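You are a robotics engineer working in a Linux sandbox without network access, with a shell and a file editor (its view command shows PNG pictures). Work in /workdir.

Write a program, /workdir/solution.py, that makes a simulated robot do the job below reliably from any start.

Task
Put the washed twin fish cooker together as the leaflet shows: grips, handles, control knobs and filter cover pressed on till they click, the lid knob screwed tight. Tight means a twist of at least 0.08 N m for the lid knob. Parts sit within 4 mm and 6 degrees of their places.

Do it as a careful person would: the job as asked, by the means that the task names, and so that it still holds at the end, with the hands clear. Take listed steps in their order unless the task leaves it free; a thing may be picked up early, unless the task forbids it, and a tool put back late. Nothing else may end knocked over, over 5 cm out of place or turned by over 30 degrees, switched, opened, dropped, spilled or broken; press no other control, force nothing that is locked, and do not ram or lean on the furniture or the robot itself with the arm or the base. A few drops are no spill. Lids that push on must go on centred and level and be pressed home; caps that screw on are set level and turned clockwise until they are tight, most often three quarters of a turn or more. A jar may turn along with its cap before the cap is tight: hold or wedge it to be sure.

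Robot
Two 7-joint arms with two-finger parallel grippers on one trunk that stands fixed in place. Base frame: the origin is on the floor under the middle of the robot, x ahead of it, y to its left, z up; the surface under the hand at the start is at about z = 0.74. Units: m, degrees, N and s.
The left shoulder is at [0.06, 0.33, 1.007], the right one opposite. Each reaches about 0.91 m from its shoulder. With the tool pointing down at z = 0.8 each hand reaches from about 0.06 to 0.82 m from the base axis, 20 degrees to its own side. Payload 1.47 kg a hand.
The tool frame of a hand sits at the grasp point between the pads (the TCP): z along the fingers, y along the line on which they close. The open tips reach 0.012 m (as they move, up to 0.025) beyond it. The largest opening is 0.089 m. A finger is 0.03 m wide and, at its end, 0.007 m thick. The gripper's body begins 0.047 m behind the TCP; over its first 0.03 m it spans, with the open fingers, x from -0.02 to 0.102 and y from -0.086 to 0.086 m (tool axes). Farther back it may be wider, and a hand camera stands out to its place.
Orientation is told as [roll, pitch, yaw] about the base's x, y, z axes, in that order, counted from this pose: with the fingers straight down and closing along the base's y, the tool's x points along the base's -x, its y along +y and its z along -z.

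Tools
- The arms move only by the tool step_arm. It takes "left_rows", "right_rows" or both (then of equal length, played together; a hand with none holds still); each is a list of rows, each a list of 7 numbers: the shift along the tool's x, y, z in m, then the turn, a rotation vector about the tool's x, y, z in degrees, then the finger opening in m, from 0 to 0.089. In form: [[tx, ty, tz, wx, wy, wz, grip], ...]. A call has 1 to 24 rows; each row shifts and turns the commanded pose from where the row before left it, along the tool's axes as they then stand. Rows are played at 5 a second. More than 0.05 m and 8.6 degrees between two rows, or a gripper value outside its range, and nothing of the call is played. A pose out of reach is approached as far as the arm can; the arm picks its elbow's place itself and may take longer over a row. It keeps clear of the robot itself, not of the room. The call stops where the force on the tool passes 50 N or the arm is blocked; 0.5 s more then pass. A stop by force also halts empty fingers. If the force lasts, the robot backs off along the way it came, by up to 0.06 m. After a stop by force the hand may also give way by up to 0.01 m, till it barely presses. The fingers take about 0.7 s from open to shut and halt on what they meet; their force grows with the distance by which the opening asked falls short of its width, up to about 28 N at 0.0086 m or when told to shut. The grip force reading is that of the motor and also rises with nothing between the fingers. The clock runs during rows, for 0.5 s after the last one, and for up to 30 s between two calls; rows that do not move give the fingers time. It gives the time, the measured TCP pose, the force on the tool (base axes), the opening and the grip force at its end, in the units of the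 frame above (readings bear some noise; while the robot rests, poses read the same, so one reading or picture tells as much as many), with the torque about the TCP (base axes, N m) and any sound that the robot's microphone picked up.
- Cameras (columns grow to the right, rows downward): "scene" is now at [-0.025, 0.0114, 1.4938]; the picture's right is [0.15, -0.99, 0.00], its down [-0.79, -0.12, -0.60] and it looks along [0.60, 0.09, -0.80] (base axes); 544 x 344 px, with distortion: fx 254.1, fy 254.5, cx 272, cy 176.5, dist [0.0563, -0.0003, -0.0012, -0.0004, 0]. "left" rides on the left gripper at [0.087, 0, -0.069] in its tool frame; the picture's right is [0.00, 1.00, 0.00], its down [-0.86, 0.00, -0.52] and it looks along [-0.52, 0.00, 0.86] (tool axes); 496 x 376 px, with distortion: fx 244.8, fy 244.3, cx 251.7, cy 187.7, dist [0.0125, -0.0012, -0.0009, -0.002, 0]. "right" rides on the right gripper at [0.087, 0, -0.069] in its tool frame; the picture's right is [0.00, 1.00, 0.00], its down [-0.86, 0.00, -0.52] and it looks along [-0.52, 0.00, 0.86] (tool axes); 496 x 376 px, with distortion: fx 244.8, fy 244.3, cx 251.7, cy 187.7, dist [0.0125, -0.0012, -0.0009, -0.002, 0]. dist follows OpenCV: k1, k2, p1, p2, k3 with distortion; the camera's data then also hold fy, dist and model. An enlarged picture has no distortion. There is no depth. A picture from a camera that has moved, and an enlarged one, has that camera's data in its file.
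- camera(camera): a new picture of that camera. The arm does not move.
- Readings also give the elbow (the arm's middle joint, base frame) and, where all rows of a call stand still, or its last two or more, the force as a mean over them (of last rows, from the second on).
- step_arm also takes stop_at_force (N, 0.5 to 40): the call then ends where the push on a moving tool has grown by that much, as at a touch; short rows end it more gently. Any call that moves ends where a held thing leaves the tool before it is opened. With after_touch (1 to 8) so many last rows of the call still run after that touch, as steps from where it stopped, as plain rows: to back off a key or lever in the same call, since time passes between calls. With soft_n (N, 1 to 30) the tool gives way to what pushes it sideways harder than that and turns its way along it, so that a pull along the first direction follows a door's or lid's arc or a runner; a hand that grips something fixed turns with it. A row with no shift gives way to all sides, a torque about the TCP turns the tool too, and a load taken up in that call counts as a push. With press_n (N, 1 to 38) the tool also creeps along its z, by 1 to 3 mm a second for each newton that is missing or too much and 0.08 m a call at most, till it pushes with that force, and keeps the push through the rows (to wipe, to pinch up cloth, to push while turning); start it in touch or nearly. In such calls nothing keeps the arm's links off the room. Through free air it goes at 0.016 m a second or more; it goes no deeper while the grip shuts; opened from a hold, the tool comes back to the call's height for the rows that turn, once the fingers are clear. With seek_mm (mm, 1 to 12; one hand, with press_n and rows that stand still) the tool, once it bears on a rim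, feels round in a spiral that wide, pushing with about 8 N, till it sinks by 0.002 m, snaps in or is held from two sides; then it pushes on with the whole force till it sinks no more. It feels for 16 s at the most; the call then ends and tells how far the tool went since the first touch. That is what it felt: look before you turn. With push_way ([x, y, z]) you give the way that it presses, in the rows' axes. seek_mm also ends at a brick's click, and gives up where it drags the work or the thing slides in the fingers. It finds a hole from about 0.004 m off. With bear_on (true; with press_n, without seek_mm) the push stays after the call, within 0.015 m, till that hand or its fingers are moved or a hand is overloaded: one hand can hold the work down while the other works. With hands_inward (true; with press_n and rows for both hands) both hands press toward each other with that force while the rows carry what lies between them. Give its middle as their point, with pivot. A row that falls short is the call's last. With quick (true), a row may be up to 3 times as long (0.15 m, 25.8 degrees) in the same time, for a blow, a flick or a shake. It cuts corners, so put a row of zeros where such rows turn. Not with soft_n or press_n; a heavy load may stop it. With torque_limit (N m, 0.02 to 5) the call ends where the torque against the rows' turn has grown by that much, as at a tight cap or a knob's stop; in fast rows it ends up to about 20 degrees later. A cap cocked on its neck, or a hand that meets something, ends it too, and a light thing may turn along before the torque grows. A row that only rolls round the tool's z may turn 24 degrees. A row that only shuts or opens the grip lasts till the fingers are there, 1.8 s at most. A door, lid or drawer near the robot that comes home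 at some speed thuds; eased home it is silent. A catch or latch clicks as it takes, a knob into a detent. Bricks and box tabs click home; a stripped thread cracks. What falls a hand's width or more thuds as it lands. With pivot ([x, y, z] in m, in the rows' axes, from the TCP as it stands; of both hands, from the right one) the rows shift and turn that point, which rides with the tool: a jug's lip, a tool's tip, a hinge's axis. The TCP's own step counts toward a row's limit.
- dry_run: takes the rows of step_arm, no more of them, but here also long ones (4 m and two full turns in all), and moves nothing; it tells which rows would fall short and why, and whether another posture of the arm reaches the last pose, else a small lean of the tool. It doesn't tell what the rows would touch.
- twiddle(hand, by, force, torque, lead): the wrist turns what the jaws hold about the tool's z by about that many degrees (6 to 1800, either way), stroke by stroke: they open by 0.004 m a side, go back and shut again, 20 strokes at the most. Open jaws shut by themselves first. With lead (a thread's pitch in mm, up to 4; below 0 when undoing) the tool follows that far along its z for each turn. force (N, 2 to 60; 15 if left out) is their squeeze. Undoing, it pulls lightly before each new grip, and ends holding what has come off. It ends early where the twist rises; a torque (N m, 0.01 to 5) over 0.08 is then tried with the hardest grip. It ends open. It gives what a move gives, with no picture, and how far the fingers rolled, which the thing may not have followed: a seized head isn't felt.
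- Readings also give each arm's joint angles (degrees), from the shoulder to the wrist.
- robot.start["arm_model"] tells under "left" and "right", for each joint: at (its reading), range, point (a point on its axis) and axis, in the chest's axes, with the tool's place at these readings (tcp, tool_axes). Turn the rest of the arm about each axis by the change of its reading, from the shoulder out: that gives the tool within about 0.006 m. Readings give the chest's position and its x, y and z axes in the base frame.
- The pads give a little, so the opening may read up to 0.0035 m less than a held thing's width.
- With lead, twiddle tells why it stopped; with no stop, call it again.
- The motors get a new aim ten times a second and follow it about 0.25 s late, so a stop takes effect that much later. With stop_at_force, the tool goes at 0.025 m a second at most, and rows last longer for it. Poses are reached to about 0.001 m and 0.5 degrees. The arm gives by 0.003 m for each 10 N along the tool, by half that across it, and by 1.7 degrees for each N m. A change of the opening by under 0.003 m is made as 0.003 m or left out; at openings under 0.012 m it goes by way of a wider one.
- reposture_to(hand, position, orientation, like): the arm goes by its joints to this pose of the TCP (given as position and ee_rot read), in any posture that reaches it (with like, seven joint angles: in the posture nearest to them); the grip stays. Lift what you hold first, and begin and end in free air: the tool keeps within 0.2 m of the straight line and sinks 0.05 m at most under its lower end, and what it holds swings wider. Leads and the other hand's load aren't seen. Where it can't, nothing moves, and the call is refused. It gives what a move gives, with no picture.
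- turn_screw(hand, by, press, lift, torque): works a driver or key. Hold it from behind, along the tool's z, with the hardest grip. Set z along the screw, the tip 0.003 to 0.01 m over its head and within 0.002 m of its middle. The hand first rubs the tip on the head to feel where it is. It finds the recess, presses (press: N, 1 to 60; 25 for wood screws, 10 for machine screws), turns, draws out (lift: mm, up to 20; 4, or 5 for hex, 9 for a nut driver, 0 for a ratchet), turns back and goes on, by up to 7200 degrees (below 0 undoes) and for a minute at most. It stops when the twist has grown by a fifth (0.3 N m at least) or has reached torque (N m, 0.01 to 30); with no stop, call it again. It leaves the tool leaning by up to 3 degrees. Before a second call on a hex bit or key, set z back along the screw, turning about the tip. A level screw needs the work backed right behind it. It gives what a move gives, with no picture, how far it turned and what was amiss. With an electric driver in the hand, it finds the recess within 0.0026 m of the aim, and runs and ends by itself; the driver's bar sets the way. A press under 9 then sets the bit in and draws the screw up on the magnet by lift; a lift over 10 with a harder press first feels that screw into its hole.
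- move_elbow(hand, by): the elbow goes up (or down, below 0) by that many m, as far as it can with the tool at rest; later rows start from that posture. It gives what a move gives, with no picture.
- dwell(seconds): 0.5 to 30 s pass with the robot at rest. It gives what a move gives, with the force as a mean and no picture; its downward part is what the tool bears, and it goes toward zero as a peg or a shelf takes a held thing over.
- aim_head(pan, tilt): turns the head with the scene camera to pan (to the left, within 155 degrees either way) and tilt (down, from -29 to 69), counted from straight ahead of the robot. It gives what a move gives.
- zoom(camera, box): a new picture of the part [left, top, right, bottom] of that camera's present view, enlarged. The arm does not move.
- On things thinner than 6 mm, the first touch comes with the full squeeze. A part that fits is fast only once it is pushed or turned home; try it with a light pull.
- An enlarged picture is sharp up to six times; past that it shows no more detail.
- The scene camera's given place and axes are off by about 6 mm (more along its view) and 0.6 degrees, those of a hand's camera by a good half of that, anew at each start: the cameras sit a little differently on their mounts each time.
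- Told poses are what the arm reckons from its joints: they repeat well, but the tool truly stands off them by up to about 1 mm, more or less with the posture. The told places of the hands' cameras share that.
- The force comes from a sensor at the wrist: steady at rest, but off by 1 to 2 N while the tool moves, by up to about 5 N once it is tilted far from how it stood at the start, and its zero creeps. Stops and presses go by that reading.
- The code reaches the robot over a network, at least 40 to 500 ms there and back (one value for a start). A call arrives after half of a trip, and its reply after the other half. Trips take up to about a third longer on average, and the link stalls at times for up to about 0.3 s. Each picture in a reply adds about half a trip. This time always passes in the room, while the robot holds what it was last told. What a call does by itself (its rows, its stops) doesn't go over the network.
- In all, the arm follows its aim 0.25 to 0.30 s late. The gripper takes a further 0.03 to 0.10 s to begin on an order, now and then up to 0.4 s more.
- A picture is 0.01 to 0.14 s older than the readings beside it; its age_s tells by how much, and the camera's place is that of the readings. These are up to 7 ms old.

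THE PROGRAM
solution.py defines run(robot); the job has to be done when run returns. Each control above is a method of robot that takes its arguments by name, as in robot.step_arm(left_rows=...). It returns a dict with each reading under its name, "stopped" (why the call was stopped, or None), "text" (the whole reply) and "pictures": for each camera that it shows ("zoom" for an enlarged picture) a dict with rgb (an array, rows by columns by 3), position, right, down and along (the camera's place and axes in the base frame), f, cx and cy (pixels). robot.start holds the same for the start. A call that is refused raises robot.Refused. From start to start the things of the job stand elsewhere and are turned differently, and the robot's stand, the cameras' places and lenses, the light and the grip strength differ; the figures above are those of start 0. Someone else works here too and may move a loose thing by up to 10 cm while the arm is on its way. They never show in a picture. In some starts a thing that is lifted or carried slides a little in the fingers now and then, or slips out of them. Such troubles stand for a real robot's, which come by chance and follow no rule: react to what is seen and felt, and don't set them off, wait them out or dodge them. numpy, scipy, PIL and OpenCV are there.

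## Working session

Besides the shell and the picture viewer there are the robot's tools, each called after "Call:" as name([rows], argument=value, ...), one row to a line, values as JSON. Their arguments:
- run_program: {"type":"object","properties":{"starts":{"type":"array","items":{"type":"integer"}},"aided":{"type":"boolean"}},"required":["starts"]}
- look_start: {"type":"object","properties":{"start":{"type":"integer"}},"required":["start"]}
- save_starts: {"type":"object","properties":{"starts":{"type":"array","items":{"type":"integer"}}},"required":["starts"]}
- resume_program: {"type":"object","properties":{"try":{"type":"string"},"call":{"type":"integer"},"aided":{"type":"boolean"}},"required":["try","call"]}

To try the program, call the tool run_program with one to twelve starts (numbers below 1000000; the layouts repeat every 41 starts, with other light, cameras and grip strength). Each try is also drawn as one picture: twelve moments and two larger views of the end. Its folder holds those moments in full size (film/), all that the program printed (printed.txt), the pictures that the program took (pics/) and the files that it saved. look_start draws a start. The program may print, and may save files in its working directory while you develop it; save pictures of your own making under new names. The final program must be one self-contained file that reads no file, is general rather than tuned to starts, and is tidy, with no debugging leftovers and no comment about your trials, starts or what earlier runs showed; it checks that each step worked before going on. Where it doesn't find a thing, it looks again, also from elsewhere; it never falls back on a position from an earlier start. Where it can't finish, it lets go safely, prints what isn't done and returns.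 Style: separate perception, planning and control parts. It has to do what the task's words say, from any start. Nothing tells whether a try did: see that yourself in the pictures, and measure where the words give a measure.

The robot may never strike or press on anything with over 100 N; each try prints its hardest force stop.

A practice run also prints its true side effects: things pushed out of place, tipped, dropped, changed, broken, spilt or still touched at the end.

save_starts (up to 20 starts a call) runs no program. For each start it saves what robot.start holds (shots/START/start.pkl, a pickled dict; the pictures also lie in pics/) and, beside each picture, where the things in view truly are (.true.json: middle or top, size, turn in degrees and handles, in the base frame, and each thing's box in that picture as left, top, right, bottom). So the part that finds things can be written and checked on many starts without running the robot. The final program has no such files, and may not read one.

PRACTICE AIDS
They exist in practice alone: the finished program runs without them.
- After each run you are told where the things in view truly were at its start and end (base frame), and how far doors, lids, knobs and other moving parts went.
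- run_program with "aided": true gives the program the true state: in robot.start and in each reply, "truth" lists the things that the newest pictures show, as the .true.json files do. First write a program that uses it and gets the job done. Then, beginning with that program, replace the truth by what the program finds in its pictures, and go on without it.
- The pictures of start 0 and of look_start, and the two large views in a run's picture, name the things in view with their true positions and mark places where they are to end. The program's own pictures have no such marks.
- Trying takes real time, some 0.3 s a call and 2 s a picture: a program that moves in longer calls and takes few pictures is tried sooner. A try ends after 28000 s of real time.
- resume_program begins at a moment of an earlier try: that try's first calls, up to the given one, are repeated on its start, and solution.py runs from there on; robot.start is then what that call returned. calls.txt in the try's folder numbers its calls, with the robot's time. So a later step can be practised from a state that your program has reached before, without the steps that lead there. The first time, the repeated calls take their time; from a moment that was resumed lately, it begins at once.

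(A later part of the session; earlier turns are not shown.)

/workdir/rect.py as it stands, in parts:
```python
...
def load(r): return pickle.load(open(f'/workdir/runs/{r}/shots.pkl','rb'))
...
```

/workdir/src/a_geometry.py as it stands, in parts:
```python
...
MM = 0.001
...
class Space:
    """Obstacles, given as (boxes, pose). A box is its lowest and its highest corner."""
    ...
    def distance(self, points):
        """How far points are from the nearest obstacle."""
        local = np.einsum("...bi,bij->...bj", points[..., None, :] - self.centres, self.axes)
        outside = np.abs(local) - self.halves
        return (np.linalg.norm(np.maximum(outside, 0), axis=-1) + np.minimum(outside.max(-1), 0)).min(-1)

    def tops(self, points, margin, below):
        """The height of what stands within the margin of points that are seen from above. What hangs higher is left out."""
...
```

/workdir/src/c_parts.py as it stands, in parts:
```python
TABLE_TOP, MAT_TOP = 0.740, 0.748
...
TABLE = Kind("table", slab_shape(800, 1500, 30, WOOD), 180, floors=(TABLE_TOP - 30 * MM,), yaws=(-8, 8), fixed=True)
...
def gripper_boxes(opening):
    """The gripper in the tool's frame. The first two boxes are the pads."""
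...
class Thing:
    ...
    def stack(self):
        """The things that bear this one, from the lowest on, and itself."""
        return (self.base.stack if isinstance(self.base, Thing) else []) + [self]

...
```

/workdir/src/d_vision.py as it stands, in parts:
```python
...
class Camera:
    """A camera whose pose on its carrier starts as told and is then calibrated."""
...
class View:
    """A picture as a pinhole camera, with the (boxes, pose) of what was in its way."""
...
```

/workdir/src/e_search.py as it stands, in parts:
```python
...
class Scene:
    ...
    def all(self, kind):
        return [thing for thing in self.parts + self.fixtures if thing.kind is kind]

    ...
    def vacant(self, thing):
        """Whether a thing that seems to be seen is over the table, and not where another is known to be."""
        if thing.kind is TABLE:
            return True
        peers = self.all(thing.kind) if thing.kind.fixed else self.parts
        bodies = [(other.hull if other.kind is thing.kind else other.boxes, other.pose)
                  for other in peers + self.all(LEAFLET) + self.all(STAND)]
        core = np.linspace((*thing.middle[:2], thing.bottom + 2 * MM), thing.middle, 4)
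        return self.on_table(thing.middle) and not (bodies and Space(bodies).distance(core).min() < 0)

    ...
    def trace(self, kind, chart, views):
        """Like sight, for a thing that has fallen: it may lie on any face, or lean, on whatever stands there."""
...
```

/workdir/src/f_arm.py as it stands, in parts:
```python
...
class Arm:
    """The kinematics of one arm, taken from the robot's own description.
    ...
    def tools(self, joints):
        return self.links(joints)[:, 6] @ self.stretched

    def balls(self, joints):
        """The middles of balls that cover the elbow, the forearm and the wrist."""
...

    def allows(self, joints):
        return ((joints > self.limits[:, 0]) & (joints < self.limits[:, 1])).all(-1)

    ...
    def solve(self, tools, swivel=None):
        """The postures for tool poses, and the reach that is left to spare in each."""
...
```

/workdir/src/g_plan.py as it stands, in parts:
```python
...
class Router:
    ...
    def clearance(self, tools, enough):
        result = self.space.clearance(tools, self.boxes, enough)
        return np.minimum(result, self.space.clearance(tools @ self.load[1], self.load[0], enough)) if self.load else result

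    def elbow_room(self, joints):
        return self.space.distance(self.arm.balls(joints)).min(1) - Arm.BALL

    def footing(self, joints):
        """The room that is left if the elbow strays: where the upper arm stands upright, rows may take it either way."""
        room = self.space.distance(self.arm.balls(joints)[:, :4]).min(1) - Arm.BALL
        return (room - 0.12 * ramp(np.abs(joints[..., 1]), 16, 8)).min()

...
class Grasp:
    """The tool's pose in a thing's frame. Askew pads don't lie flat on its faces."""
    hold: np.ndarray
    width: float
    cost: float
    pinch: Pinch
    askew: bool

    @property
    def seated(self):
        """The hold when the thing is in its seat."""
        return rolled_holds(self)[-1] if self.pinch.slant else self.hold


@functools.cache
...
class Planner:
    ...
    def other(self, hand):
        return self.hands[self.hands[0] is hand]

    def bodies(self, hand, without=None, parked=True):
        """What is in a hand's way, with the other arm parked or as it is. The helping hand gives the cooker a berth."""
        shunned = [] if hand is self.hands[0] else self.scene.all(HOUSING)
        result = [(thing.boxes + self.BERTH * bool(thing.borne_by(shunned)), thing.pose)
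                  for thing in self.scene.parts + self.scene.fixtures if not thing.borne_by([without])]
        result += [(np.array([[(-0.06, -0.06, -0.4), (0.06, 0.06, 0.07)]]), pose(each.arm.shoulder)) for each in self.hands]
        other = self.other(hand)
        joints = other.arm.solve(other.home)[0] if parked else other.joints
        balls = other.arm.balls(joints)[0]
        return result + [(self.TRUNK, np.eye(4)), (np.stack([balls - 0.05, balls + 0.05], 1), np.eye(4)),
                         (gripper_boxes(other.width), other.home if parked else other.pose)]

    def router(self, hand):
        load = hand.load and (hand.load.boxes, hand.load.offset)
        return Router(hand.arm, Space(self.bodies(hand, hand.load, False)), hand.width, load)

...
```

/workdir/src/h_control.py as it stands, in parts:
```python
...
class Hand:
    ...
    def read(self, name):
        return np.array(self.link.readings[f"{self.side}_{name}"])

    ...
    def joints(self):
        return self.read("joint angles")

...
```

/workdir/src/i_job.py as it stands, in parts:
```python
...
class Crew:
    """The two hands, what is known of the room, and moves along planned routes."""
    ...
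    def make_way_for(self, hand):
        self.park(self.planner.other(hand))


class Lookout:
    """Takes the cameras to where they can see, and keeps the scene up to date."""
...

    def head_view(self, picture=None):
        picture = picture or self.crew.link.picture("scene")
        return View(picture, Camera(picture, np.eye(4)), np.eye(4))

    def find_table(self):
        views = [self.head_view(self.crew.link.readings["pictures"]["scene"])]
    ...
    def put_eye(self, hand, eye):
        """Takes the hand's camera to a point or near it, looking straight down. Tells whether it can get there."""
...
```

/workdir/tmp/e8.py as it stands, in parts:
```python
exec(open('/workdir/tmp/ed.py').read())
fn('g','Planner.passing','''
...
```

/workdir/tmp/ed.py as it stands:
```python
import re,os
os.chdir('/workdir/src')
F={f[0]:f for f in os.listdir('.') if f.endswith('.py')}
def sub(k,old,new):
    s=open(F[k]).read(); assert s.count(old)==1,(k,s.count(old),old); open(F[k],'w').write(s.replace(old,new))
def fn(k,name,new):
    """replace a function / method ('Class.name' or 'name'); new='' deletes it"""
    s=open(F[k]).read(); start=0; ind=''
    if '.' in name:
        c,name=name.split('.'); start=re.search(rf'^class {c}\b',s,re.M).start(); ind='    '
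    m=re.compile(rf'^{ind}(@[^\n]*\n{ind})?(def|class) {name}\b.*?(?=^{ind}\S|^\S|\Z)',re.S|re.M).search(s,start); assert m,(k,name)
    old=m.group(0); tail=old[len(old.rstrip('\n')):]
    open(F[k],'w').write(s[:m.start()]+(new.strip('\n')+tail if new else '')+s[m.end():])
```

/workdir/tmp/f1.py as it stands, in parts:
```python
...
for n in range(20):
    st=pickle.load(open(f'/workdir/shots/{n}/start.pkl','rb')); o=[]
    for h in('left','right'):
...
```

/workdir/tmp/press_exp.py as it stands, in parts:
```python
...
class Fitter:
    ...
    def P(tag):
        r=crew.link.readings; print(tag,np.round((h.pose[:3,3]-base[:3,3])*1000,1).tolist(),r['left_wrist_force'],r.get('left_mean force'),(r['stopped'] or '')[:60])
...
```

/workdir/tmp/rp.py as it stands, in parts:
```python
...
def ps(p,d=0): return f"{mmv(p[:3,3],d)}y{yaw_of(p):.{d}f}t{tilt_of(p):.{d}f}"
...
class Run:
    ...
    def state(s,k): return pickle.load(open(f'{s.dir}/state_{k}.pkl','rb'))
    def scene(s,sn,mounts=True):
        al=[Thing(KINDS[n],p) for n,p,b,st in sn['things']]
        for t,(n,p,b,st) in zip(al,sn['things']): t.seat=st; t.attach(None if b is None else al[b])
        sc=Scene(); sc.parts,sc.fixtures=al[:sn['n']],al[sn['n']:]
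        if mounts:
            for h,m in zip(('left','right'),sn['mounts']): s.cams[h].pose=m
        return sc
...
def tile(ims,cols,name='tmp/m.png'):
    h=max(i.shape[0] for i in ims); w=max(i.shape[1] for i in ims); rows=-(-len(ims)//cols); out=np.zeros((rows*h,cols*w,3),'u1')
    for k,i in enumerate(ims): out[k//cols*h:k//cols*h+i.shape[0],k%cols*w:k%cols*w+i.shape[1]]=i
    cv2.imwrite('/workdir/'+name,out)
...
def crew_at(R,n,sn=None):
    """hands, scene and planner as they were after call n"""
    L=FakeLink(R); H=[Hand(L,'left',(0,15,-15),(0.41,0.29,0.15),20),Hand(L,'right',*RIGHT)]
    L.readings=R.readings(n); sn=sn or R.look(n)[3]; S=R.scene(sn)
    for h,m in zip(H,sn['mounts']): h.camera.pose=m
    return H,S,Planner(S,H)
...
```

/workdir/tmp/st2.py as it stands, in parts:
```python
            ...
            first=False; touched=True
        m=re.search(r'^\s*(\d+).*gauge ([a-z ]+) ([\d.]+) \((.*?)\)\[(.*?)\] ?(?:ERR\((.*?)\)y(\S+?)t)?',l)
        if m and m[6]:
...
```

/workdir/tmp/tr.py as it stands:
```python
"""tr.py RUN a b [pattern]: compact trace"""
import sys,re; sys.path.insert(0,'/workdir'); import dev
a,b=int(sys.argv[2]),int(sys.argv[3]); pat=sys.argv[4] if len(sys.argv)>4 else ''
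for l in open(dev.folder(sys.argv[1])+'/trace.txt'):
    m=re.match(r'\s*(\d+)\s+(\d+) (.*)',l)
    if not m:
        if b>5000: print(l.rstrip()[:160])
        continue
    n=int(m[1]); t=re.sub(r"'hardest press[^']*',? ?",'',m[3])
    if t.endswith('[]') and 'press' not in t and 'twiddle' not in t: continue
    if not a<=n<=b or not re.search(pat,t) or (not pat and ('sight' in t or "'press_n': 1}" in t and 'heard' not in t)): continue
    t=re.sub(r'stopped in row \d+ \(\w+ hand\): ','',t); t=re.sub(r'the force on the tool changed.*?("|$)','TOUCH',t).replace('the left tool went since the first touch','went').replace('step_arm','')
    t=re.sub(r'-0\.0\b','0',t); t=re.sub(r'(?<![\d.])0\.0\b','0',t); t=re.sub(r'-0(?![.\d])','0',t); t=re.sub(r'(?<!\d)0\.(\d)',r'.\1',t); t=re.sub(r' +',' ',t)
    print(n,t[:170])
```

```bash
cd /workdir/tmp && cat > q7.py <<'EOF'
from rp import *
R=Run('033_start84'); H,S,P=crew_at(R,0,R.state('end')); h=H[0]; rt=P.router(h)
print(ps(h.pose),h.joints,H[1].joints,ps(H[1].pose),rt.clearance(h.pose,0.05),rt.elbow_room(h.joints),rt.footing(h.joints),h.arm.allows(h.joints))
for i,b in enumerate(P.bodies(h,None,False)):
    sp=Space([b]); print(i,len(b[0]),sp.clearance(h.pose,rt.boxes,0.1).round(3),(sp.distance(h.arm.balls(h.joints)).min()-Arm.BALL).round(3), sp.clearance(h.home,rt.boxes,0.1).round(3),(sp.distance(h.arm.balls(h.arm.solve(h.home)[0])).min()-Arm.BALL).round(3))
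print(ps(S.all(TABLE)[0].pose))
EOF
python q7.py; cat ../runs/033_start84/trace.txt | cut -c1-200 | head; for s in 87 90 91 82 86; do echo == $s; python tr.py 033_start$s 70 900 'HUNT|SETB|plan|FLIP|STEP|gripped' | cut -c1-120; done
```

```text
(368 134 1079)y180t180 [  42.4  -22.2   -7.9  120.1   -3.    81.9 -144.5] [  34.8  -20.   -13.   127.2   -4.5   72.1 -156.6] (416 -201 1023)y-180t180 [-0.02504369] [-0.17098162] -0.1709816170671225 True
0 1 [0.1] 0.518 [0.1] 0.534
1 2 [-0.025] -0.171 [0.059] -0.174
2 2 [0.1] 0.348 [0.1] 0.357
3 1 [0.1] 0.164 [0.1] 0.171
4 1 [0.1] 0.445 [0.1] 0.524
5 3 [0.1] 0.204 [0.1] 0.201
6 13 [0.1] 0.214 [0.1] 0.379
7 13 [0.1] 0.232 [0.1] 0.437
(627 1192 710)y-1t0
   0     0   sight table 0.24 (627 1192 710)y-1t0 0.1s
   0     0 SETBACK the left hand has no safe route
   1     7 SETBACK the left hand has no safe route
   1     7 Traceback (most recent call last):
  File "solution.py", line 2200, in park
    self.go(hand, hand.home)
    ~~~~~~~^^^^^^^^^^^^^^^^^
  File "solution.py", line 2186, in go
    hand.travel(self.route(hand, goal))
                ~~~~~~~~~~^^^^^^^^^^^^
== 87
85  gripped 30.0 27.8 [-.2, -1.1, -.3]
90 SETBACK there is no room to stand the red knob
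== 90
86  gripped 30.0 27.8 [1.7, -.1, 1.2]
91 SETBACK there is no room to stand the red knob
== 91
84  gripped 29.9 28.1 [3.5, -2.6, -1.3]
90 SETBACK there is no room to stand the white knob
== 82
84 SETBACK the fingers missed the white knob
93 STEP 0 handle
111  HUNT .03 handle .82 (713 -14 747)y0t1 ERR(0 0 -1)y0t1/0 12s
111  plan left pass hold (0 49 -14)y-90t10 tilt 10 open 46/24 to (480 0 1077)y0t85 .8s
121  gripped 24.0 28.1 [-.4, .1, .1]
138  gripped 22.0 28.1 [-.5, .3, .9]
150 FLIPPED handle True
166  HUNT .03 handle .81 (350 -24 748)y0t1 ERR(0 0 -1)y-180t1/180 10s
166  plan left pass hold (0 45 -10)y-90t0 tilt 1 open 46/24 to (480 0 1077)y0t90 1.0s
175  gripped 24.0 27.7 [-.5, .1, .4]
192  gripped 22.0 27.9 [-.3, -.4, .5]
207 FLIPPED handle False
223  HUNT .03 handle .85 (349 -25 747)y0t0 ERR(0 0 -1)y0t0/0 13s
223 STEP 0 drip cup
238  HUNT .03 drip cup .74 (345 645 749)y136t0 ERR(1 0 0)y1t0/0 8s
238  plan left pass hold (0 0 -5)y0t0 tilt 0 open 56/43 to (480 0 1077)y0t90 2.0s
247  gripped 42.8 27.6 [-.1, .2, .2]
263  gripped 33.2 28.2 [1.0, -1.0, .1]
276 FLIPPED drip cup True
292  HUNT .03 drip cup .79 (350 -124 788)y90t180 ERR(0 0 0)y0t180/180 8s
292  plan left pass hold (0 0 -6)y90t0 tilt 0 open 55/33 to (480 0 1077)y-180t90 2.0s
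299  gripped 33.2 28.2 [-.4, .3, .1]
314  gripped 43.2 27.6 [.1, -.8, 0]
328 FLIPPED drip cup False
344  HUNT .03 drip cup .75 (350 -124 749)y90t0 ERR(-1 0 0)y0t0/0 6s
== 86
74  gripped 58.0 27.8 [.3, -.4, .1]
88  gripped 73.9 27.8 [.7, 0, -1.1]
102 FLIPPED filter cover True
105  HUNT .03 filter cover .93 (325 375 752)y90t180 2s
105  plan left pass hold (0 0 -12)y-180t0 tilt 0 open 80/58 to (480 0 1077)y0t90 .9s
113  gripped 58.0 27.8 [.2, -.5, .5]
129  gripped 73.9 27.1 [-.4, -.5, -.2]
143 FLIPPED filter cover False
159  HUNT .03 filter cover .92 (301 101 744)y-30t6 ERR(0 -1 0)y0t6/5 5s
159 STEP 0 handle
174  HUNT .03 handle .89 (663 -13 748)y0t1 ERR(0 0 0)y0t1/0 14s
174  plan left pass hold (0 8 -12)y90t0 tilt 1 open 44/22 to (480 0 1077)y-180t90 1.5s
184  gripped 22.0 27.6 [.3, .2, .5]
199  gripped 24.1 28.2 [.2, -.4, 1.6]
212 FLIPPED handle True
223  HUNT .03 handle .88 (251 152 740)y-30t1 ERR(0 0 0)y180t1/180 11s
223  plan right pass hold (0 41 -12)y90t10 tilt 10 open 46/24 to (480 0 1077)y0t85 1.1s
237  gripped 24.1 27.4 [.4, -.5, 0]
251  gripped 22.0 28.0 [.2, -.1, -.7]
266 FLIPPED handle False
271  HUNT .03 handle .82 (326 326 739)y0t0 ERR(1 0 -1)y0t0/0 7s
271 STEP 0 side grip
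281  HUNT .03 side grip .74 (310 505 749)y132t0 ERR(-1 1 1)y0t0/0 5s
281  plan left pass hold (0 0 6)y0t0 tilt 0 open 89/84 to (480 0 1077)y0t90 1.8s
291  gripped 84.1 27.6 [.1, -.6, .7]
306  gripped 24.1 27.5 [2.1, -.7, .1]
322 FLIPPED side grip True
334  HUNT .03 side grip .84 (251 152 745)y-30t4 7s
334  plan right pass hold (0 0 10)y-180t0 tilt 4 open 89/84 to (480 0 1077)y21t90 2.3s
346  gripped 84.1 28.0 [.1, -.7, 2.5]
362  gripped 26.7 28.3 [-.2, 1.1, -.3]
379 FLIPPED side grip False
393  HUNT .03 side grip .91 (602 423 741)y61t1 ERR(0 1 1)y0t1/0 7s
```

```bash
cd /workdir/tmp && cat > q8.py <<'EOF'
from rp import *
ims=[]
for r in ('033_start84','029_start43'):
    R=Run(r); p=R.first['scene']; ims.append(p['rgb'][...,::-1]); print(R.C[0][2]['head pan, tilt'])
tile(ims,2)
EOF
python q8.py; grep -h "sight table" ../runs/0{28,29,30,31,33}_*/trace.txt | cut -c13-60 | sort | awk '{printf "%s %s %s %s; ", $3,$4,$5,$6}'; sed -n '/^def colour_classes/,/^class Camera/p;/^class View/,/^def hidden/p' ../src/d_vision.py; sed -n '/^def slab_shape/,/^def block_shape/p' ../src/c_parts.py
```

```text
[11.7, 56.8]
[12.3, 56.9]
0.16 (646 255 710)y-0t0; 0.17 (595 237 710)y0t0; 0.20 (597 269 710)y0t0; 0.20 (602 224 710)y-1t0; 0.20 (602 224 710)y-1t0; 0.20 (611 213 710)y1t0; 0.21 (573 188 710)y-1t0; 0.21 (584 263 710)y1t0; 0.21 (584 263 710)y1t0; 0.21 (584 263 710)y1t0; 0.21 (644 161 710)y-0t0; 0.21 (646 154 710)y-0t0; 0.23 (584 276 710)y-0t0; 0.23 (650 207 710)y-1t0; 0.23 (650 207 710)y-1t0; 0.24 (601 188 710)y-1t0; 0.24 (627 1192 710)y-1t0; 0.25 (605 242 710)y-1t0; 0.26 (591 243 710)y-1t0; 0.26 (603 146 710)y-0t0; 0.27 (591 243 710)y-1t0; 0.27 (617 176 710)y0t0; 0.27 (617 176 710)y0t0; 0.30 (590 221 710)y-0t0; 0.30 (590 221 710)y-0t0; 0.30 (661 267 710)y-0t0; 0.31 (635 260 710)y-0t0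; 0.31 (655 252 710)y-0t0; 0.33 (583 245 710)y-1t0; 0.33 (583 245 710)y-1t0; 0.33 (600 249 710)y1t0; 0.33 (653 169 710)y0t0; 0.34 (594 217 710)y-0t0; 0.34 (596 244 710)y-0t0; 0.34 (597 267 710)y-0t0; 0.34 (597 267 710)y-0t0; 0.34 (657 161 710)y-1t0; 0.34 (657 161 710)y-1t0; 0.35 (590 249 710)y-0t0; 0.35 (592 270 710)y0t0; 0.35 (592 270 710)y0t0; 0.36 (590 235 710)y-0t0; 0.36 (590 235 710)y-0t0; 0.37 (659 238 710)y-0t0; 0.38 (627 252 710)y0t0; 0.39 (588 253 710)y-1t0; 0.39 (588 253 710)y-1t0; 0.39 (632 249 710)y-1t0; 0.39 (632 249 710)y-1t0; 0.41 (596 229 710)y-1t0; class View:
    """A picture as a pinhole camera, with the (boxes, pose) of what was in its way."""

    def __init__(self, picture, camera, carrier, blockers=()):
        self.camera, self.carrier, self.blockers = camera, carrier, list(blockers)
        rgb = np.ascontiguousarray(picture["rgb"])
        self.f = picture["f"]
        self.centre = np.array([picture["cx"], picture["cy"]]) - 0.5
        self.size = np.array(rgb.shape[1::-1])
        self.pinhole = np.array([[self.f, 0, self.centre[0]], [0, self.f, self.centre[1]], [0, 0, 1]])
        self.whole = "dist" in picture
        if self.whole:
            lens = self.pinhole.copy()
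            lens[1, 1] = picture.get("fy", self.f)
            maps = cv2.initUndistortRectifyMap(lens, np.array(picture["dist"], float), None, self.pinhole,
                                               rgb.shape[1::-1], cv2.CV_32FC1)
            rgb = cv2.remap(rgb, *maps, cv2.INTER_CUBIC, borderMode=cv2.BORDER_REPLICATE)
        self.rgb = rgb
        self.smooth = cv2.GaussianBlur(np.sqrt(rgb.astype(np.float32) + 8) * 16, (0, 0), 0.8)
        self.white = np.percentile(rgb.mean(2), 85)
        self.place()

    def place(self, error=np.zeros(6)):
        self.pose = nudged(self.carrier @ self.camera.pose, error)
        self.eye = self.pose[:3, 3]

    def in_carrier(self):
        """The same view in its carrier's frame, with nothing in its way."""
        view = copy.copy(self)
        view.carrier, view.blockers = np.eye(4), []
        view.place()
        return view

    def project(self, points):
        """Pixels and depths of points."""
        local = (np.asarray(points) - self.eye) @ self.pose[:3, :3]
        depth = np.maximum(local[..., 2:], 1e-3)
        return self.centre + self.f * local[..., :2] / depth, depth[..., 0]

    def inside(self, pixels, margin=3):
        return ((pixels >= margin) & (pixels <= self.size - 1 - margin)).all(-1)

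    def shows(self, points, others=()):
        """Which points are in the picture and behind nothing."""
        pixels, depths = self.project(points)
        result = self.inside(pixels) & (depths > 0.02)
        for boxes, place in self.blockers + [(thing.boxes, thing.pose) for thing in others]:
            back = inverse(place)
            result[result] = ~hidden(apply(back, points[result]), apply(back, self.eye), boxes)
        return result

    def sample(self, image, pixels):
        pixels = pixels.astype(np.float32)
        return cv2.remap(image, pixels[..., 0], pixels[..., 1], cv2.INTER_LINEAR, borderMode=cv2.BORDER_REPLICATE)

    def gradient(self, pixels, normals):
        """How a shift in the room moves a point at unit depth along a direction of the picture."""
        slant = -((pixels - self.centre) * normals).sum(-1, keepdims=True)
        return np.concatenate([self.f * normals, slant], -1) @ self.pose[:3, :3].T


def hidden(points, eye, boxes, shrink=0.0):
def colour_classes(rgb, white):
    """How well colours fit each of the named ones, from 0 to 1."""
    rgb = rgb.astype(np.float32) + 10
    light = rgb.mean(-1) / (white + 10)
    green, blue = rgb[..., 1] / rgb[..., 0], rgb[..., 2] / rgb[..., 0]
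    plain = ramp(rgb.min(-1) / rgb.max(-1), 0.55, 0.75)
    return np.stack([ramp(light, 0.65, 0.45) * ramp(green, 0.5, 0.7),
                     ramp(light, 0.25, 0.4) * plain,
                     ramp(light, 0.65, 0.9) * plain,
                     ramp(green, 0.62, 0.48) * ramp(blue / green, 0.6, 0.75),
                     ramp(blue, 0.45, 0.32) * ramp(blue / green, 0.75, 0.6),
                     ramp(blue, 1.2, 1.45),
                     ramp(blue, 0.78, 0.68) * ramp(green, 0.6, 0.7)], -1).astype(np.float32)


def showing_edges(shape, eye):
    """The edge points that show from an eye in the shape's frame: rows, places, outward directions, shades."""
    to_eye = unit(eye - shape.rows[:, :3])
    along, a, b = ((shape.rows[:, i:i + 3] * to_eye).sum(1) for i in (3, 6, 9))
    shown = ((a > 0) != (b > 0)) | ((shape.rows[:, 14] > 0) & (np.minimum(a, b) > 0.15))
    shown &= np.abs(along) < 0.97
    rows, inner = shape.rows[shown], (np.minimum(a, b) > 0)[shown, None]
    face_a, face_b = rows[:, 6:9], rows[:, 9:12]
    across = unit(np.cross(rows[:, 3:6], to_eye[shown]))
    across *= np.sign(dot(across, face_a + np.where(inner, -face_b, face_b)))
    points = rows[:, :3] + rows[:, 12:13] * np.where(inner, unit(face_a + face_b), across)
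    shades = np.where((inner & (dot(face_a, face_b) < 0.9))[:, 0], 0, rows[:, 13])
    unrounded = rows[:, :3] + 1.42 * rows[:, 12:13] * unit(face_a + face_b)
    keep = ~hidden(unrounded + 0.4 * MM * across, eye, shape.boxes, 0.3 * MM)
    return rows[keep], points[keep], across[keep], shades[keep]


class Edges:
    """The edge points of a thing that a view should show."""

    def __init__(self, thing, view, others):
        self.thing, self.view, place = thing, view, thing.pose
        rows, points, across, shades = showing_edges(thing.kind.shape, apply(inverse(place), view.eye))
        keep = view.shows(apply(place, points), [other for other in others if other is not thing])
        self.local, self.along, self.across, self.shades = points[keep], rows[keep, 3:6], across[keep], shades[keep]

    def measure(self, reach):
        """Looks across each point for the picture's edge, within the reach.

        Returns the points, their gradients, the edges' offsets and how much each is to be trusted.
        """
        view, place = self.view, self.thing.pose
        points = apply(place, self.local)
        pixels, depths = view.project(points)
        along, outward = (view.project(apply(place, self.local + 1e-4 * way))[0] - pixels
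                          for way in (self.along, self.across))
        along = unit(along)
        normals = along[:, ::-1] * (1, -1)
        normals *= np.sign(dot(normals, outward))
        scale = view.f / depths
        reaches = np.clip(reach * scale, 1.6, 40)[:, None]
        steps = np.arange(-np.ceil(reaches.max()) - 2, np.ceil(reaches.max()) + 3)
        line = pixels[:, None] + steps[:, None] * normals[:, None]
        colours = np.array([view.sample(view.smooth, line + k * along[:, None]) for k in (-1.5, 0, 1.5)])
        before, on, after = colours - colours.mean(3, keepdims=True) * (self.shades == SHINY)[:, None, None]
        profile = (before + on + after) / 3
        slope, askew = (profile[:, 2:] - profile[:, :-2]) / 2, (after - before)[:, 1:-1] / 3
        strength = np.sqrt((slope ** 2).mean(2))
        straight = ramp(np.sqrt((askew ** 2).mean(2)) / (strength + 1e-3), 0.8, 0.35)[:, 1:-1]
        strength *= np.where(slope.mean(2) * self.shades[:, None] < -0.3 * strength, 0.2, 1.0)
        left, middle, right, steps = strength[:, :-2], strength[:, 1:-1], strength[:, 2:], steps[2:-2]
        near = steps / reaches
        merit = np.sqrt(middle) * np.exp(-0.7 * near ** 2) * straight
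        merit *= (middle >= left) & (middle > right) & (np.abs(near) <= 1)
        best = (np.arange(len(merit)), merit.argmax(1))
        bend = np.minimum(left[best] - 2 * middle[best] + right[best], -1e-6)
        offsets = steps[best[1]] + np.clip((left[best] - right[best]) / (2 * bend), -0.5, 0.5)
        trust = (merit[best] > 0) * straight[best] * ramp(middle[best], 0.8, 3.5)
        trust *= ramp((offsets / reaches[:, 0]) ** 2, 1, 0) ** 2
        noise = 3 * np.hypot(0.5, 0.3 * MM * scale)
        return points, view.gradient(pixels, normals) / (depths * noise)[:, None], offsets / noise, trust


def doubt(across, up, tilt, spin):
    """How far a pose may be off: sideways and up in mm, in tilt and spin in degrees. As an information matrix."""
    return np.diag(np.r_[np.array([across, across, up]) * MM, np.radians([tilt, tilt, spin])] ** -2.0)


def doubt_at_pads(place, tool, width, shifts, turns):
    """The doubt of a pose, given in mm and degrees along the tool's axes for the point between the pads."""
    pads = apply(tool, (0, 0, tip_reach(width) - 0.008)) - place[:3, 3]
    to_tool = block_diag(tool[:3, :3].T, tool[:3, :3].T)
    to_tool[:3, 3:] = tool[:3, :3].T @ np.cross(np.eye(3), pads).T
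    return to_tool.T @ np.diag(np.r_[np.array(shifts) * MM, np.radians(turns)] ** -2.0) @ to_tool


VAST, WIDE, NARROW = (12, 10, 8, 6, 4, 3, 2, 1.5, 1), (6, 5, 4, 3, 2, 1.5, 1, 1), (2.5, 2, 1.5, 1, 1)


def fit(doubts, views, things, reaches):
    """Moves the keys of doubts till the edges of the things meet those in the views.

    A key is a camera, or a thing that moves with what is fixed to it. Returns the share of each thing's edges that was found.
    """
    columns = {item: np.arange(6 * i, 6 * i + 6) for i, item in enumerate([*doubts, *views])}
    prior = block_diag(*doubts.values(), *[doubt(0.5, 0.5, 0.07, 0.07)] * len(views))
    starts, state = {item: item.pose for item in doubts}, np.zeros(len(prior))
    movers = [item for item in doubts if isinstance(item, Thing)]
    for number, reach in enumerate(reaches):
        if number % 3 == 0:
            sights = [(bearer, Edges(rider, view, things)) for rider in dict.fromkeys([*movers, *things])
                      if (bearer := rider.borne_by(movers, True)) for view in views]
            sights = [(thing, edges) for thing, edges in sights if len(edges.local) > 3]
        matrix, vector, found = prior.copy(), -prior @ state, {thing: [np.zeros(4)] for thing in movers}
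        for thing, edges in sights:
            view = edges.view
            points, gradients, offsets, trust = edges.measure(reach * MM)
            by_view = -np.c_[gradients, np.cross(points - view.eye, gradients)]
            blocks = {thing: np.c_[gradients, np.cross(points - thing.pose[:3, 3], gradients)], view: by_view}
            if view.camera in doubts:
                blocks[view.camera] = (by_view.reshape(-1, 3) @ view.carrier[:3, :3]).reshape(-1, 6)
            jacobian, index = np.hstack(list(blocks.values())), np.concatenate([columns[item] for item in blocks])
            matrix[np.ix_(index, index)] += jacobian.T @ (jacobian * trust[:, None])
            vector[index] += jacobian.T @ (offsets * trust)
            found[thing].append(trust)
        state += np.linalg.solve(matrix, vector)
        for item in doubts:
            item.pose = nudged(starts[item], state[columns[item]])
        for view in views:
            view.place(state[columns[view]])
    for view in views:
        view.place()
    return {thing: np.concatenate(trusts).mean() for thing, trusts in found.items()}


def fit_best(thing, guesses, views, things, credit=lambda place: 1):
    """Fits a thing from each guess (pose, doubt, reaches, handicap) and keeps the best. Returns its share found."""
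    results = []
    for thing.pose, its_doubt, reaches, handicap in guesses:
        share = fit({thing: its_doubt}, views, things, reaches)[thing]
        results.append((share * (1 - handicap) * credit(thing.pose), share, thing.pose))
    _, share, thing.pose = max(results, key=lambda result: result[0])
    return share


def beside(place, distance=4 * MM, count=4):
    """Poses a little to each side, from which a fit can get past a like edge next to the right one."""
    return [place @ pose((*shift, 0)) for shift in circle(distance, count=count)]


def leaning(place, angle=20):
    """The pose leant to each of its sides."""
    return [place @ pose(rotation=turn((*axis, 0), angle)) for axis in circle(1, count=4)]


def calibrate_on_fingers(camera, views):
    """Finds where a hand's camera sits from the open fingers in its views."""
    fingers, views = Thing(FINGERS, np.eye(4)), [view.in_carrier() for view in views]
    doubts = {fingers: doubt(0.01, 0.01, 0.01, 0.01), camera: doubt(4, 4, 0.3, 0.3)}
    told, results = camera.pose, []
    for shift in (0, -5, 5):
        camera.pose = shifted(told, (shift * MM, 0, 0))
        for view in views:
            view.place()
        results.append((fit(doubts, views, [], VAST)[fingers], camera.pose))
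    camera.pose = max(results, key=lambda result: result[0])[1]


def colour_match(thing, views, things):
    """How well the thing's spots show their colours, from 0 to 1."""
    shape, matches = thing.kind.shape, [np.full(1, 0.5)]
    if not len(shape.spots):
        return 1.0
    points = apply(thing.pose, shape.spots)
    for view in views:
        classes = colour_classes(view.sample(view.rgb, view.project(points)[0][None])[0], view.white)
        shown = view.shows(points, [other for other in things if other is not thing])
        matches.append(classes[shown, shape.colours[shown]])
    return np.concatenate(matches).mean()


def showing_through(thing, views, things):
    """The share of the edges that still show although the thing should hide them."""
    others, trusts = [other for other in things if other is not thing], [np.zeros(8 * len(views))]
    for other, view in itertools.product(others, views):
        if Space([(other.hull, other.pose)]).distance(thing.middle) < 0.06:
            edges = Edges(other, view, others)
            behind = ~view.shows(apply(other.pose, edges.local), [thing])
            if behind.any():
                trusts.append(edges.measure(MM)[3][behind])
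    return np.concatenate(trusts).mean() if views else 0.0
def slab_shape(width, depth, thickness, colour):
    s = Shape(8)
    s.prism(centred(width, depth), 0, thickness, foot=False)
    s.solid(-width / 2, width / 2, -depth / 2, depth / 2, 0, thickness)
    xs, ys = np.linspace(12 - width / 2, width / 2 - 12, 12), np.linspace(12 - depth / 2, depth / 2 - 12, 12)
    s.tint(colour, xs, ys[[0, -1]], thickness)
    s.tint(colour, xs[[0, -1]], ys, thickness)
    return s


def block_shape(*boxes):
```

View /workdir/tmp/m.png

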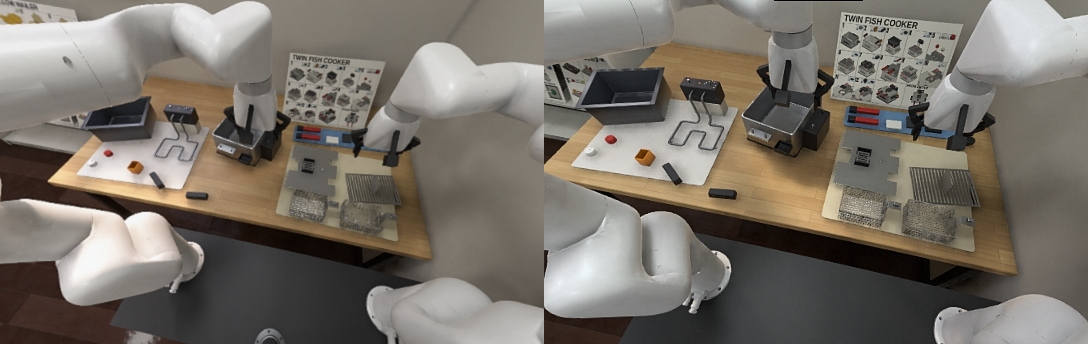

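Call:
save_starts(starts=[123,124,125,126,127,128,129,130,131,132,133,134,135,136,137,138,139,140,141,142])

```text
shots/123: start.pkl, pics/000_scene.true.json, pics/000_right.true.json, pics/000_left.true.json
shots/124: start.pkl, pics/000_scene.true.json, pics/000_right.true.json, pics/000_left.true.json
shots/125: start.pkl, pics/000_scene.true.json, pics/000_right.true.json, pics/000_left.true.json
shots/126: start.pkl, pics/000_scene.true.json, pics/000_right.true.json, pics/000_left.true.json
shots/127: start.pkl, pics/000_scene.true.json, pics/000_right.true.json, pics/000_left.true.json
shots/128: start.pkl, pics/000_scene.true.json, pics/000_right.true.json, pics/000_left.true.json
shots/129: start.pkl, pics/000_scene.true.json, pics/000_right.true.json, pics/000_left.true.json
shots/130: start.pkl, pics/000_scene.true.json, pics/000_right.true.json, pics/000_left.true.json
shots/131: start.pkl, pics/000_scene.true.json, pics/000_right.true.json, pics/000_left.true.json
shots/132: start.pkl, pics/000_scene.true.json, pics/000_right.true.json, pics/000_left.true.json
shots/133: start.pkl, pics/000_scene.true.json, pics/000_right.true.json, pics/000_left.true.json
shots/134: start.pkl, pics/000_scene.true.json, pics/000_right.true.json, pics/000_left.true.json
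shots/135: start.pkl, pics/000_scene.true.json, pics/000_right.true.json, pics/000_left.true.json
shots/136: start.pkl, pics/000_scene.true.json, pics/000_right.true.json, pics/000_left.true.json
shots/137: start.pkl, pics/000_scene.true.json, pics/000_right.true.json, pics/000_left.true.json
shots/138: start.pkl, pics/000_scene.true.json, pics/000_right.true.json, pics/000_left.true.json
shots/139: start.pkl, pics/000_scene.true.json, pics/000_right.true.json, pics/000_left.true.json
shots/140: start.pkl, pics/000_scene.true.json, pics/000_right.true.json, pics/000_left.true.json
shots/141: start.pkl, pics/000_scene.true.json, pics/000_right.true.json, pics/000_left.true.json
shots/142: start.pkl, pics/000_scene.true.json, pics/000_right.true.json, pics/000_left.true.json
```

Call:
save_starts(starts=[164,165,166,167,168,169,170,171,172,173,174,175,176,177,178,179,180,181,182,183])

```text
shots/164: start.pkl, pics/000_scene.true.json, pics/000_right.true.json, pics/000_left.true.json
shots/165: start.pkl, pics/000_scene.true.json, pics/000_right.true.json, pics/000_left.true.json
shots/166: start.pkl, pics/000_scene.true.json, pics/000_right.true.json, pics/000_left.true.json
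shots/167: start.pkl, pics/000_scene.true.json, pics/000_right.true.json, pics/000_left.true.json
shots/168: start.pkl, pics/000_scene.true.json, pics/000_right.true.json, pics/000_left.true.json
shots/169: start.pkl, pics/000_scene.true.json, pics/000_right.true.json, pics/000_left.true.json
shots/170: start.pkl, pics/000_scene.true.json, pics/000_right.true.json, pics/000_left.true.json
shots/171: start.pkl, pics/000_scene.true.json, pics/000_right.true.json, pics/000_left.true.json
shots/172: start.pkl, pics/000_scene.true.json, pics/000_right.true.json, pics/000_left.true.json
shots/173: start.pkl, pics/000_scene.true.json, pics/000_right.true.json, pics/000_left.true.json
shots/174: start.pkl, pics/000_scene.true.json, pics/000_right.true.json, pics/000_left.true.json
shots/175: start.pkl, pics/000_scene.true.json, pics/000_right.true.json, pics/000_left.true.json
shots/176: start.pkl, pics/000_scene.true.json, pics/000_right.true.json, pics/000_left.true.json
shots/177: start.pkl, pics/000_scene.true.json, pics/000_right.true.json, pics/000_left.true.json
shots/178: start.pkl, pics/000_scene.true.json, pics/000_right.true.json, pics/000_left.true.json
shots/179: start.pkl, pics/000_scene.true.json, pics/000_right.true.json, pics/000_left.true.json
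shots/180: start.pkl, pics/000_scene.true.json, pics/000_right.true.json, pics/000_left.true.json
shots/181: start.pkl, pics/000_scene.true.json, pics/000_right.true.json, pics/000_left.true.json
shots/182: start.pkl, pics/000_scene.true.json, pics/000_right.true.json, pics/000_left.true.json
shots/183: start.pkl, pics/000_scene.true.json, pics/000_right.true.json, pics/000_left.true.json
```

Call:
save_starts(starts=[205,206,207,208,209,210,211,212,213,214,215,216,217,218,219,220,221,222,223,224])

```text
shots/205: start.pkl, pics/000_scene.true.json, pics/000_right.true.json, pics/000_left.true.json
shots/206: start.pkl, pics/000_scene.true.json, pics/000_right.true.json, pics/000_left.true.json
shots/207: start.pkl, pics/000_scene.true.json, pics/000_right.true.json, pics/000_left.true.json
shots/208: start.pkl, pics/000_scene.true.json, pics/000_right.true.json, pics/000_left.true.json
shots/209: start.pkl, pics/000_scene.true.json, pics/000_right.true.json, pics/000_left.true.json
shots/210: start.pkl, pics/000_scene.true.json, pics/000_right.true.json, pics/000_left.true.json
shots/211: start.pkl, pics/000_scene.true.json, pics/000_right.true.json, pics/000_left.true.json
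shots/212: start.pkl, pics/000_scene.true.json, pics/000_right.true.json, pics/000_left.true.json
shots/213: start.pkl, pics/000_scene.true.json, pics/000_right.true.json, pics/000_left.true.json
shots/214: start.pkl, pics/000_scene.true.json, pics/000_right.true.json, pics/000_left.true.json
shots/215: start.pkl, pics/000_scene.true.json, pics/000_right.true.json, pics/000_left.true.json
shots/216: start.pkl, pics/000_scene.true.json, pics/000_right.true.json, pics/000_left.true.json
shots/217: start.pkl, pics/000_scene.true.json, pics/000_right.true.json, pics/000_left.true.json
shots/218: start.pkl, pics/000_scene.true.json, pics/000_right.true.json, pics/000_left.true.json
shots/219: start.pkl, pics/000_scene.true.json, pics/000_right.true.json, pics/000_left.true.json
shots/220: start.pkl, pics/000_scene.true.json, pics/000_right.true.json, pics/000_left.true.json
shots/221: start.pkl, pics/000_scene.true.json, pics/000_right.true.json, pics/000_left.true.json
shots/222: start.pkl, pics/000_scene.true.json, pics/000_right.true.json, pics/000_left.true.json
shots/223: start.pkl, pics/000_scene.true.json, pics/000_right.true.json, pics/000_left.true.json
shots/224: start.pkl, pics/000_scene.true.json, pics/000_right.true.json, pics/000_left.true.json
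```

```bash
cd /workdir/tmp && cat > e1.py <<'EOF'
exec(open('/workdir/tmp/ed.py').read())
sub('e','''        """Whether a thing that seems to be seen is over the table, and not where another is known to be."""
        if thing.kind is TABLE:
            return True
''','''        """Whether a thing that seems to be seen is over the table, and not where another is known to be.

        The table itself stands before both arms.
        """
        if thing.kind is TABLE:
            return Space([(thing.boxes, thing.pose)]).tops(np.array([(0.45, -0.35), (0.45, 0.35)]), 0, TABLE_TOP).all()
''')
EOF
python e1.py; cd /workdir/tmp; cat > s1.py <<'EOF'
"""start phase offline on saved starts"""
from rp import *
exec(open('/workdir/src/i_job.py').read())
import re
ref={}
for d in sorted(glob.glob('/workdir/runs/0[23][0189]_start*')):
    L=[l for l in open(d+'/trace.txt') if ' table 0' in l and 'sight' not in l] if glob.glob(d+'/trace.txt') else []
    if L: ref[int(d.split('start')[-1].split('_')[0])%41]=np.array(re.search(r'\((.*?)\)',L[-1])[1].split(),float)*MM
class Rb:
    Refused=KeyError
    def __init__(s,st): s.start=st
class Fake(Hand):
    pose=property(lambda s:s._p); joints=property(lambda s:s._q)
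    def travel(s,legs): s._p,s._q=legs[-1].tools[-1],legs[-1].joints[-1]
for n in map(int,sys.argv[1:]):
    st=pickle.load(open(f'/workdir/shots/{n}/start.pkl','rb')); c=Crew(Rb(st)); L=Lookout(c); sc=[]
    old=c.scene.score
    def score(t,s,v): r=old(t,s,v); sc.append((round(r,2),t.pose[:2,3].round(2).tolist())); return r
    c.scene.score=score
    try: L.find_table()
    except Exception as e: print(n,'NO TABLE',sc); continue
    t=c.scene.all(TABLE)[0]; e=(t.pose[:2,3]-ref[n%41][:2])/MM; sc.sort(reverse=True)
    rival=[s for s in sc if np.abs(np.array(s[1])-t.pose[:2,3]).max()>0.04]
    for h in c.planner.hands: h._p,h._q=h.pose,h.joints; h.__class__=Fake
    log=''
    try:
        for hand in (c.right,c.left):
            c.make_way_for(hand)
            log+=''.join('+' if L.put_eye(hand,np.array([*p,L.EYE_HEIGHT])) else '-' for p in L.EYES[hand.side])
    except Exception as ex: log+=repr(ex)
    bad=np.abs(e).max()>20 or log!='+'*8 or (rival and rival[0][0]>0.8*sc[0][0]) or sc[0][0]<0.16
    if bad: print(n,e.round(),sc[0][0],rival[:1],log,flush=True)
    else: print(n,end=' ',flush=True)
EOF
ls ../shots | OMP_NUM_THREADS=1 OPENBLAS_NUM_THREADS=1 xargs -P 2 -n 45 python s1.py
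```

```text
179 [20. -3.] 0.37 [(np.float64(0.17), [0.62, 0.32])] ++++++++
18 180 181 [-28.  12.] 0.24 [(np.float64(0.19), [0.62, 0.27])] ++++++++
182 183 19 Traceback (most recent call last):
  File "/workdir/tmp/s1.py", line 22, in <module>
    t=c.scene.all(TABLE)[0]; e=(t.pose[:2,3]-ref[n%41][:2])/MM; sc.sort(reverse=True)
                                             ~~~^^^^^^
KeyError: 0
Traceback (most recent call last):
  File "/workdir/tmp/s1.py", line 22, in <module>
    t=c.scene.all(TABLE)[0]; e=(t.pose[:2,3]-ref[n%41][:2])/MM; sc.sort(reverse=True)
                                             ~~~^^^^^^
KeyError: 2
```

```bash
cd /workdir/tmp && sed -i "s/0\[23\]\[0189\]_start/0[23][01389]_start/; s/ref\[n%41\]\[:2\]/ref.get(n%41,t.pose[:3,3])[:2]/" s1.py && ls ../shots | OMP_NUM_THREADS=1 OPENBLAS_NUM_THREADS=1 xargs -P 2 -n 45 python s1.py | sed 's/np.float64//g'
```

```text
179 [20. -3.] 0.37 [((0.17), [0.62, 0.32])] ++++++++
0 18 1 180 10 181 [-28.  12.] 0.24 [((0.19), [0.62, 0.27])] ++++++++
182 183 11 19 12 2 123 205 124 206 125 207 126 208 127 [-11.  -4.] 0.13 [((0.1), [0.57, 0.02])] ++++++++
209 128 210 129 211 13 212 130 213 131 214 132 215 133 [ -5. -25.] 0.19 [((0.12), [0.59, -0.22])] ++++++++
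216 134 217 135 218 136 [ 6. 12.] 0.22 [((0.18), [0.6, 0.31])] ++++++++
219 137 220 138 [ -0. -24.] 0.29 [((0.2), [0.61, 0.32])] ++++++++
221 139 222 14 223 140 224 141 3 142 4 15 [ -0. -19.] 0.17 [((0.16), [0.59, -0.3])] ++++++++
5 16 6 164 7 165 8 9 166 167 168 169 17 170 171 [11. -3.] 0.19 [((0.17), [0.6, 0.35])] ++++++++
172 [  0. -22.] 0.23 [((0.17), [0.59, -0.36])] ++++++++
173 174 [-18. -10.] 0.17 [((0.17), [0.58, -0.07])] ++++++++
175 176 177 [ -3. -14.] 0.24 [((0.21), [0.59, 0.29])] ++++++++
178 
```

```bash
cd /workdir/tmp && cat > e1.py <<'EOF'
exec(open('/workdir/tmp/ed.py').read())
fn('i','Lookout.head_view','''
    def head_view(self, picture=None):
        picture = picture or self.crew.link.picture("scene")
        return View(picture, Camera(picture, np.eye(4)), np.eye(4), self.crew.left.bodies + self.crew.right.bodies)
''')
sub('h','''    @property
    def clamps(self):''','''    @property
    def bodies(self):
        return self.arm.bodies(self.joints, self.width)

    @property
    def clamps(self):''')
sub('f','''    def allows(self, joints):''','''    def bodies(self, joints, opening):
        """Boxes along the arm and its gripper, as (boxes, pose)."""
        balls = self.balls(joints)[0]
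        balls = np.vstack([balls, np.linspace(self.shoulder, balls[:2].mean(0), 4, endpoint=False)])
        return [(np.stack([balls - 0.05, balls + 0.05], 1), np.eye(4)), (gripper_boxes(opening), self.tools(joints)[0])]

    def allows(self, joints):''')
sub('g','''        joints = other.arm.solve(other.home)[0] if parked else other.joints
        balls = other.arm.balls(joints)[0]
        return result + [(self.TRUNK, np.eye(4)), (np.stack([balls - 0.05, balls + 0.05], 1), np.eye(4)),
                         (gripper_boxes(other.width), other.home if parked else other.pose)]
''','''        joints = other.arm.solve(other.home)[0] if parked else other.joints
        return result + [(self.TRUNK, np.eye(4)), *other.arm.bodies(joints, other.width)]
''')
EOF
python e1.py; cd /workdir/tmp; ls ../shots | OMP_NUM_THREADS=1 OPENBLAS_NUM_THREADS=1 xargs -P 2 -n 45 python s1.py | sed 's/np.float64//g'
```

```text
179 [   3. -539.] 0.35 [((0.32), [0.61, 0.36])] ++++++++
0 [-1.  4.] 0.56 [((0.47), [0.63, -0.28])] ++++++++
18 [-2. 81.] 0.19 [((0.0), [0.59, 0.29])] ++++++++
1 180 10 [  4. 105.] 0.2 [((0.11), [0.59, -0.32])] ++++++++
181 [-90.  11.] 0.42 [((0.39), [0.63, 0.17])] ++++++++
11 NO TABLE [((0.0), [0.59, 0.28]), ((0.0), [0.59, -0.28]), ((0.0), [0.36, 0.28]), ((0.0), [0.59, -0.2])]
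12 [   7. -541.] 0.33 [((0.32), [0.64, 0.16])] ++++++++
123 [ 12. -12.] 0.46 [((0.45), [0.64, -0.28])] ++++++++
124 125 [0. 0.] 0.33 [((0.3), [0.64, 0.24])] ++++++++
126 [  -5. -558.] 0.34 [((0.24), [0.59, 0.35])] ++++++++
182 [-3. 98.] 0.27 [((0.14), [0.59, -0.36])] ++-+++++
127 [  -6. -613.] 0.1 [((0.0), [0.59, 0.25])] ++++++++
128 [53. -1.] 0.25 [((0.0), [0.59, 0.26])] ++++++++
183 [-11.  96.] 0.27 [((0.15), [0.58, -0.36])] ++++++++
129 13 [  -5. -547.] 0.33 [((0.0), [0.59, 0.31])] ++++++++
19 [-1. 91.] 0.28 [((0.16), [0.59, -0.36])] ++++++++
2 [0. 0.] 0.4 [((0.33), [0.65, -0.27])] ++++++++
130 [ 2. 94.] 0.22 [((0.0), [0.6, 0.25])] ++++++++
131 [   7. -547.] 0.3 [((0.22), [0.6, 0.31])] ++++++++
205 [-21.   4.] 0.6 [((0.42), [0.62, -0.29])] ++++++++
206 207 [0. 0.] 0.42 [((0.36), [0.64, -0.26])] ++++++++
132 [-11.  94.] 0.28 [((0.14), [0.59, 0.31])] ++-+++++
133 [ -14. -488.] 0.1 [((0.0), [0.59, 0.2])] ++++++++
208 [-10. 100.] 0.2 [((0.0), [0.59, 0.26])] ++-+++++
209 [-10.  89.] 0.21 [((0.0), [0.59, 0.24])] ++++++++
210 [   9. -247.] 0.11 [((0.0), [0.6, 0.26])] ++++++++
211 134 [13. 88.] 0.21 [((0.0), [0.6, 0.25])] ++-+++++
135 136 [   7. -543.] 0.34 [((0.31), [0.6, 0.31])] ++++++++
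212 [-21. 108.] 0.3 [((0.2), [0.58, -0.01])] ++-+++++
137 213 [  -1. -565.] 0.42 [((0.0), [0.6, 0.29])] ++++++++
138 [10. 79.] 0.25 [((0.0), [0.59, 0.24])] ++++++++
139 14 140 [14. -8.] 0.4 [((0.33), [0.65, -0.38])] ++++++++
214 [ 5. 95.] 0.23 [((0.17), [0.6, 0.31])] ++-+++++
215 [  11. -549.] 0.29 [((0.1), [0.61, -0.31])] ++++++++
141 [-4. 97.] 0.26 [((0.1), [0.58, 0.03])] ++-+++++
216 NO TABLE [((0.0), [0.59, 0.25]), ((0.0), [0.59, -0.3]), ((0.0), [0.59, -0.21]), ((0.0), [0.59, -0.0])]
217 [   5. -533.] 0.27 [((0.24), [0.64, 0.24])] ++++++++
218 [  10. -534.] 0.37 [((0.35), [0.6, 0.32])] ++++++++
219 142 [  6. 104.] 0.28 [((0.12), [0.6, 0.01])] ++-AttributeError("'Rb' object has no attribute 'step_arm'")
220 [-19. 106.] 0.3 [((0.17), [0.58, -0.35])] ++-+++++
15 [-1. 87.] 0.33 [((0.0), [0.6, 0.24])] ++++++++
221 [ 6. -9.] 0.44 [((0.4), [0.64, -0.3])] ++++++++
16 222 [   4. -531.] 0.34 [((0.28), [0.64, 0.26])] ++++++++
164 [-8. 12.] 0.56 [((0.46), [0.63, -0.27])] ++++++++
165 223 [ -7. 101.] 0.26 [((0.0), [0.59, 0.27])] ++++++++
166 167 [-12. 100.] 0.21 [((0.12), [0.6, -0.21])] ++++++++
168 [-4. 87.] 0.25 [((0.0), [0.59, 0.24])] ++++++++
169 [  -6. -270.] 0.15 [((0.0), [0.59, 0.25])] ++++++++
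17 [-8. -2.] 0.38 [((0.32), [0.65, 0.25])] ++++++++
170 224 [  6. 102.] 0.25 [((0.07), [0.6, -0.03])] ++-+++++
3 [-2. 90.] 0.25 [((0.0), [0.59, 0.25])] ++++++++
4 NO TABLE [((0.0), [0.59, 0.27]), ((0.0), [0.6, -0.27]), ((0.0), [0.6, -0.12]), ((0.0), [0.6, -0.06])]
5 [-18.  86.] 0.28 [((0.14), [0.58, 0.06])] ++++++++
6 [ -0. -11.] 0.35 [((0.3), [0.66, -0.35])] ++++++++
171 [  1. 101.] 0.24 [((0.0), [0.6, 0.25])] ++-+++++
172 [  -5. -563.] 0.33 [((0.0), [0.59, 0.18])] ++++++++
7 [10. 91.] 0.24 [((0.22), [0.58, -0.31])] ++-+++++
8 [  14. -544.] 0.34 [((0.23), [0.61, 0.31])] ++++++++
9 [-1. 95.] 0.26 [((0.0), [0.6, 0.25])] ++++++++
173 [-12. 103.] 0.26 [((0.0), [0.58, 0.26])] ++-AttributeError("'Rb' object has no attribute 'step_arm'")
174 [-224. -555.] 0.45 [((0.31), [0.58, -0.4])] ++++++++
175 NO TABLE [((0.0), [0.59, 0.27]), ((0.0), [0.59, -0.29]), ((0.07), [0.59, 0.35]), ((0.0), [0.59, -0.21])]
176 [-8.  5.] 0.3 [((0.27), [0.64, -0.38])] ++++++++
177 [  -4. -571.] 0.28 [((0.27), [0.59, 0.28])] ++++++++
178 
```

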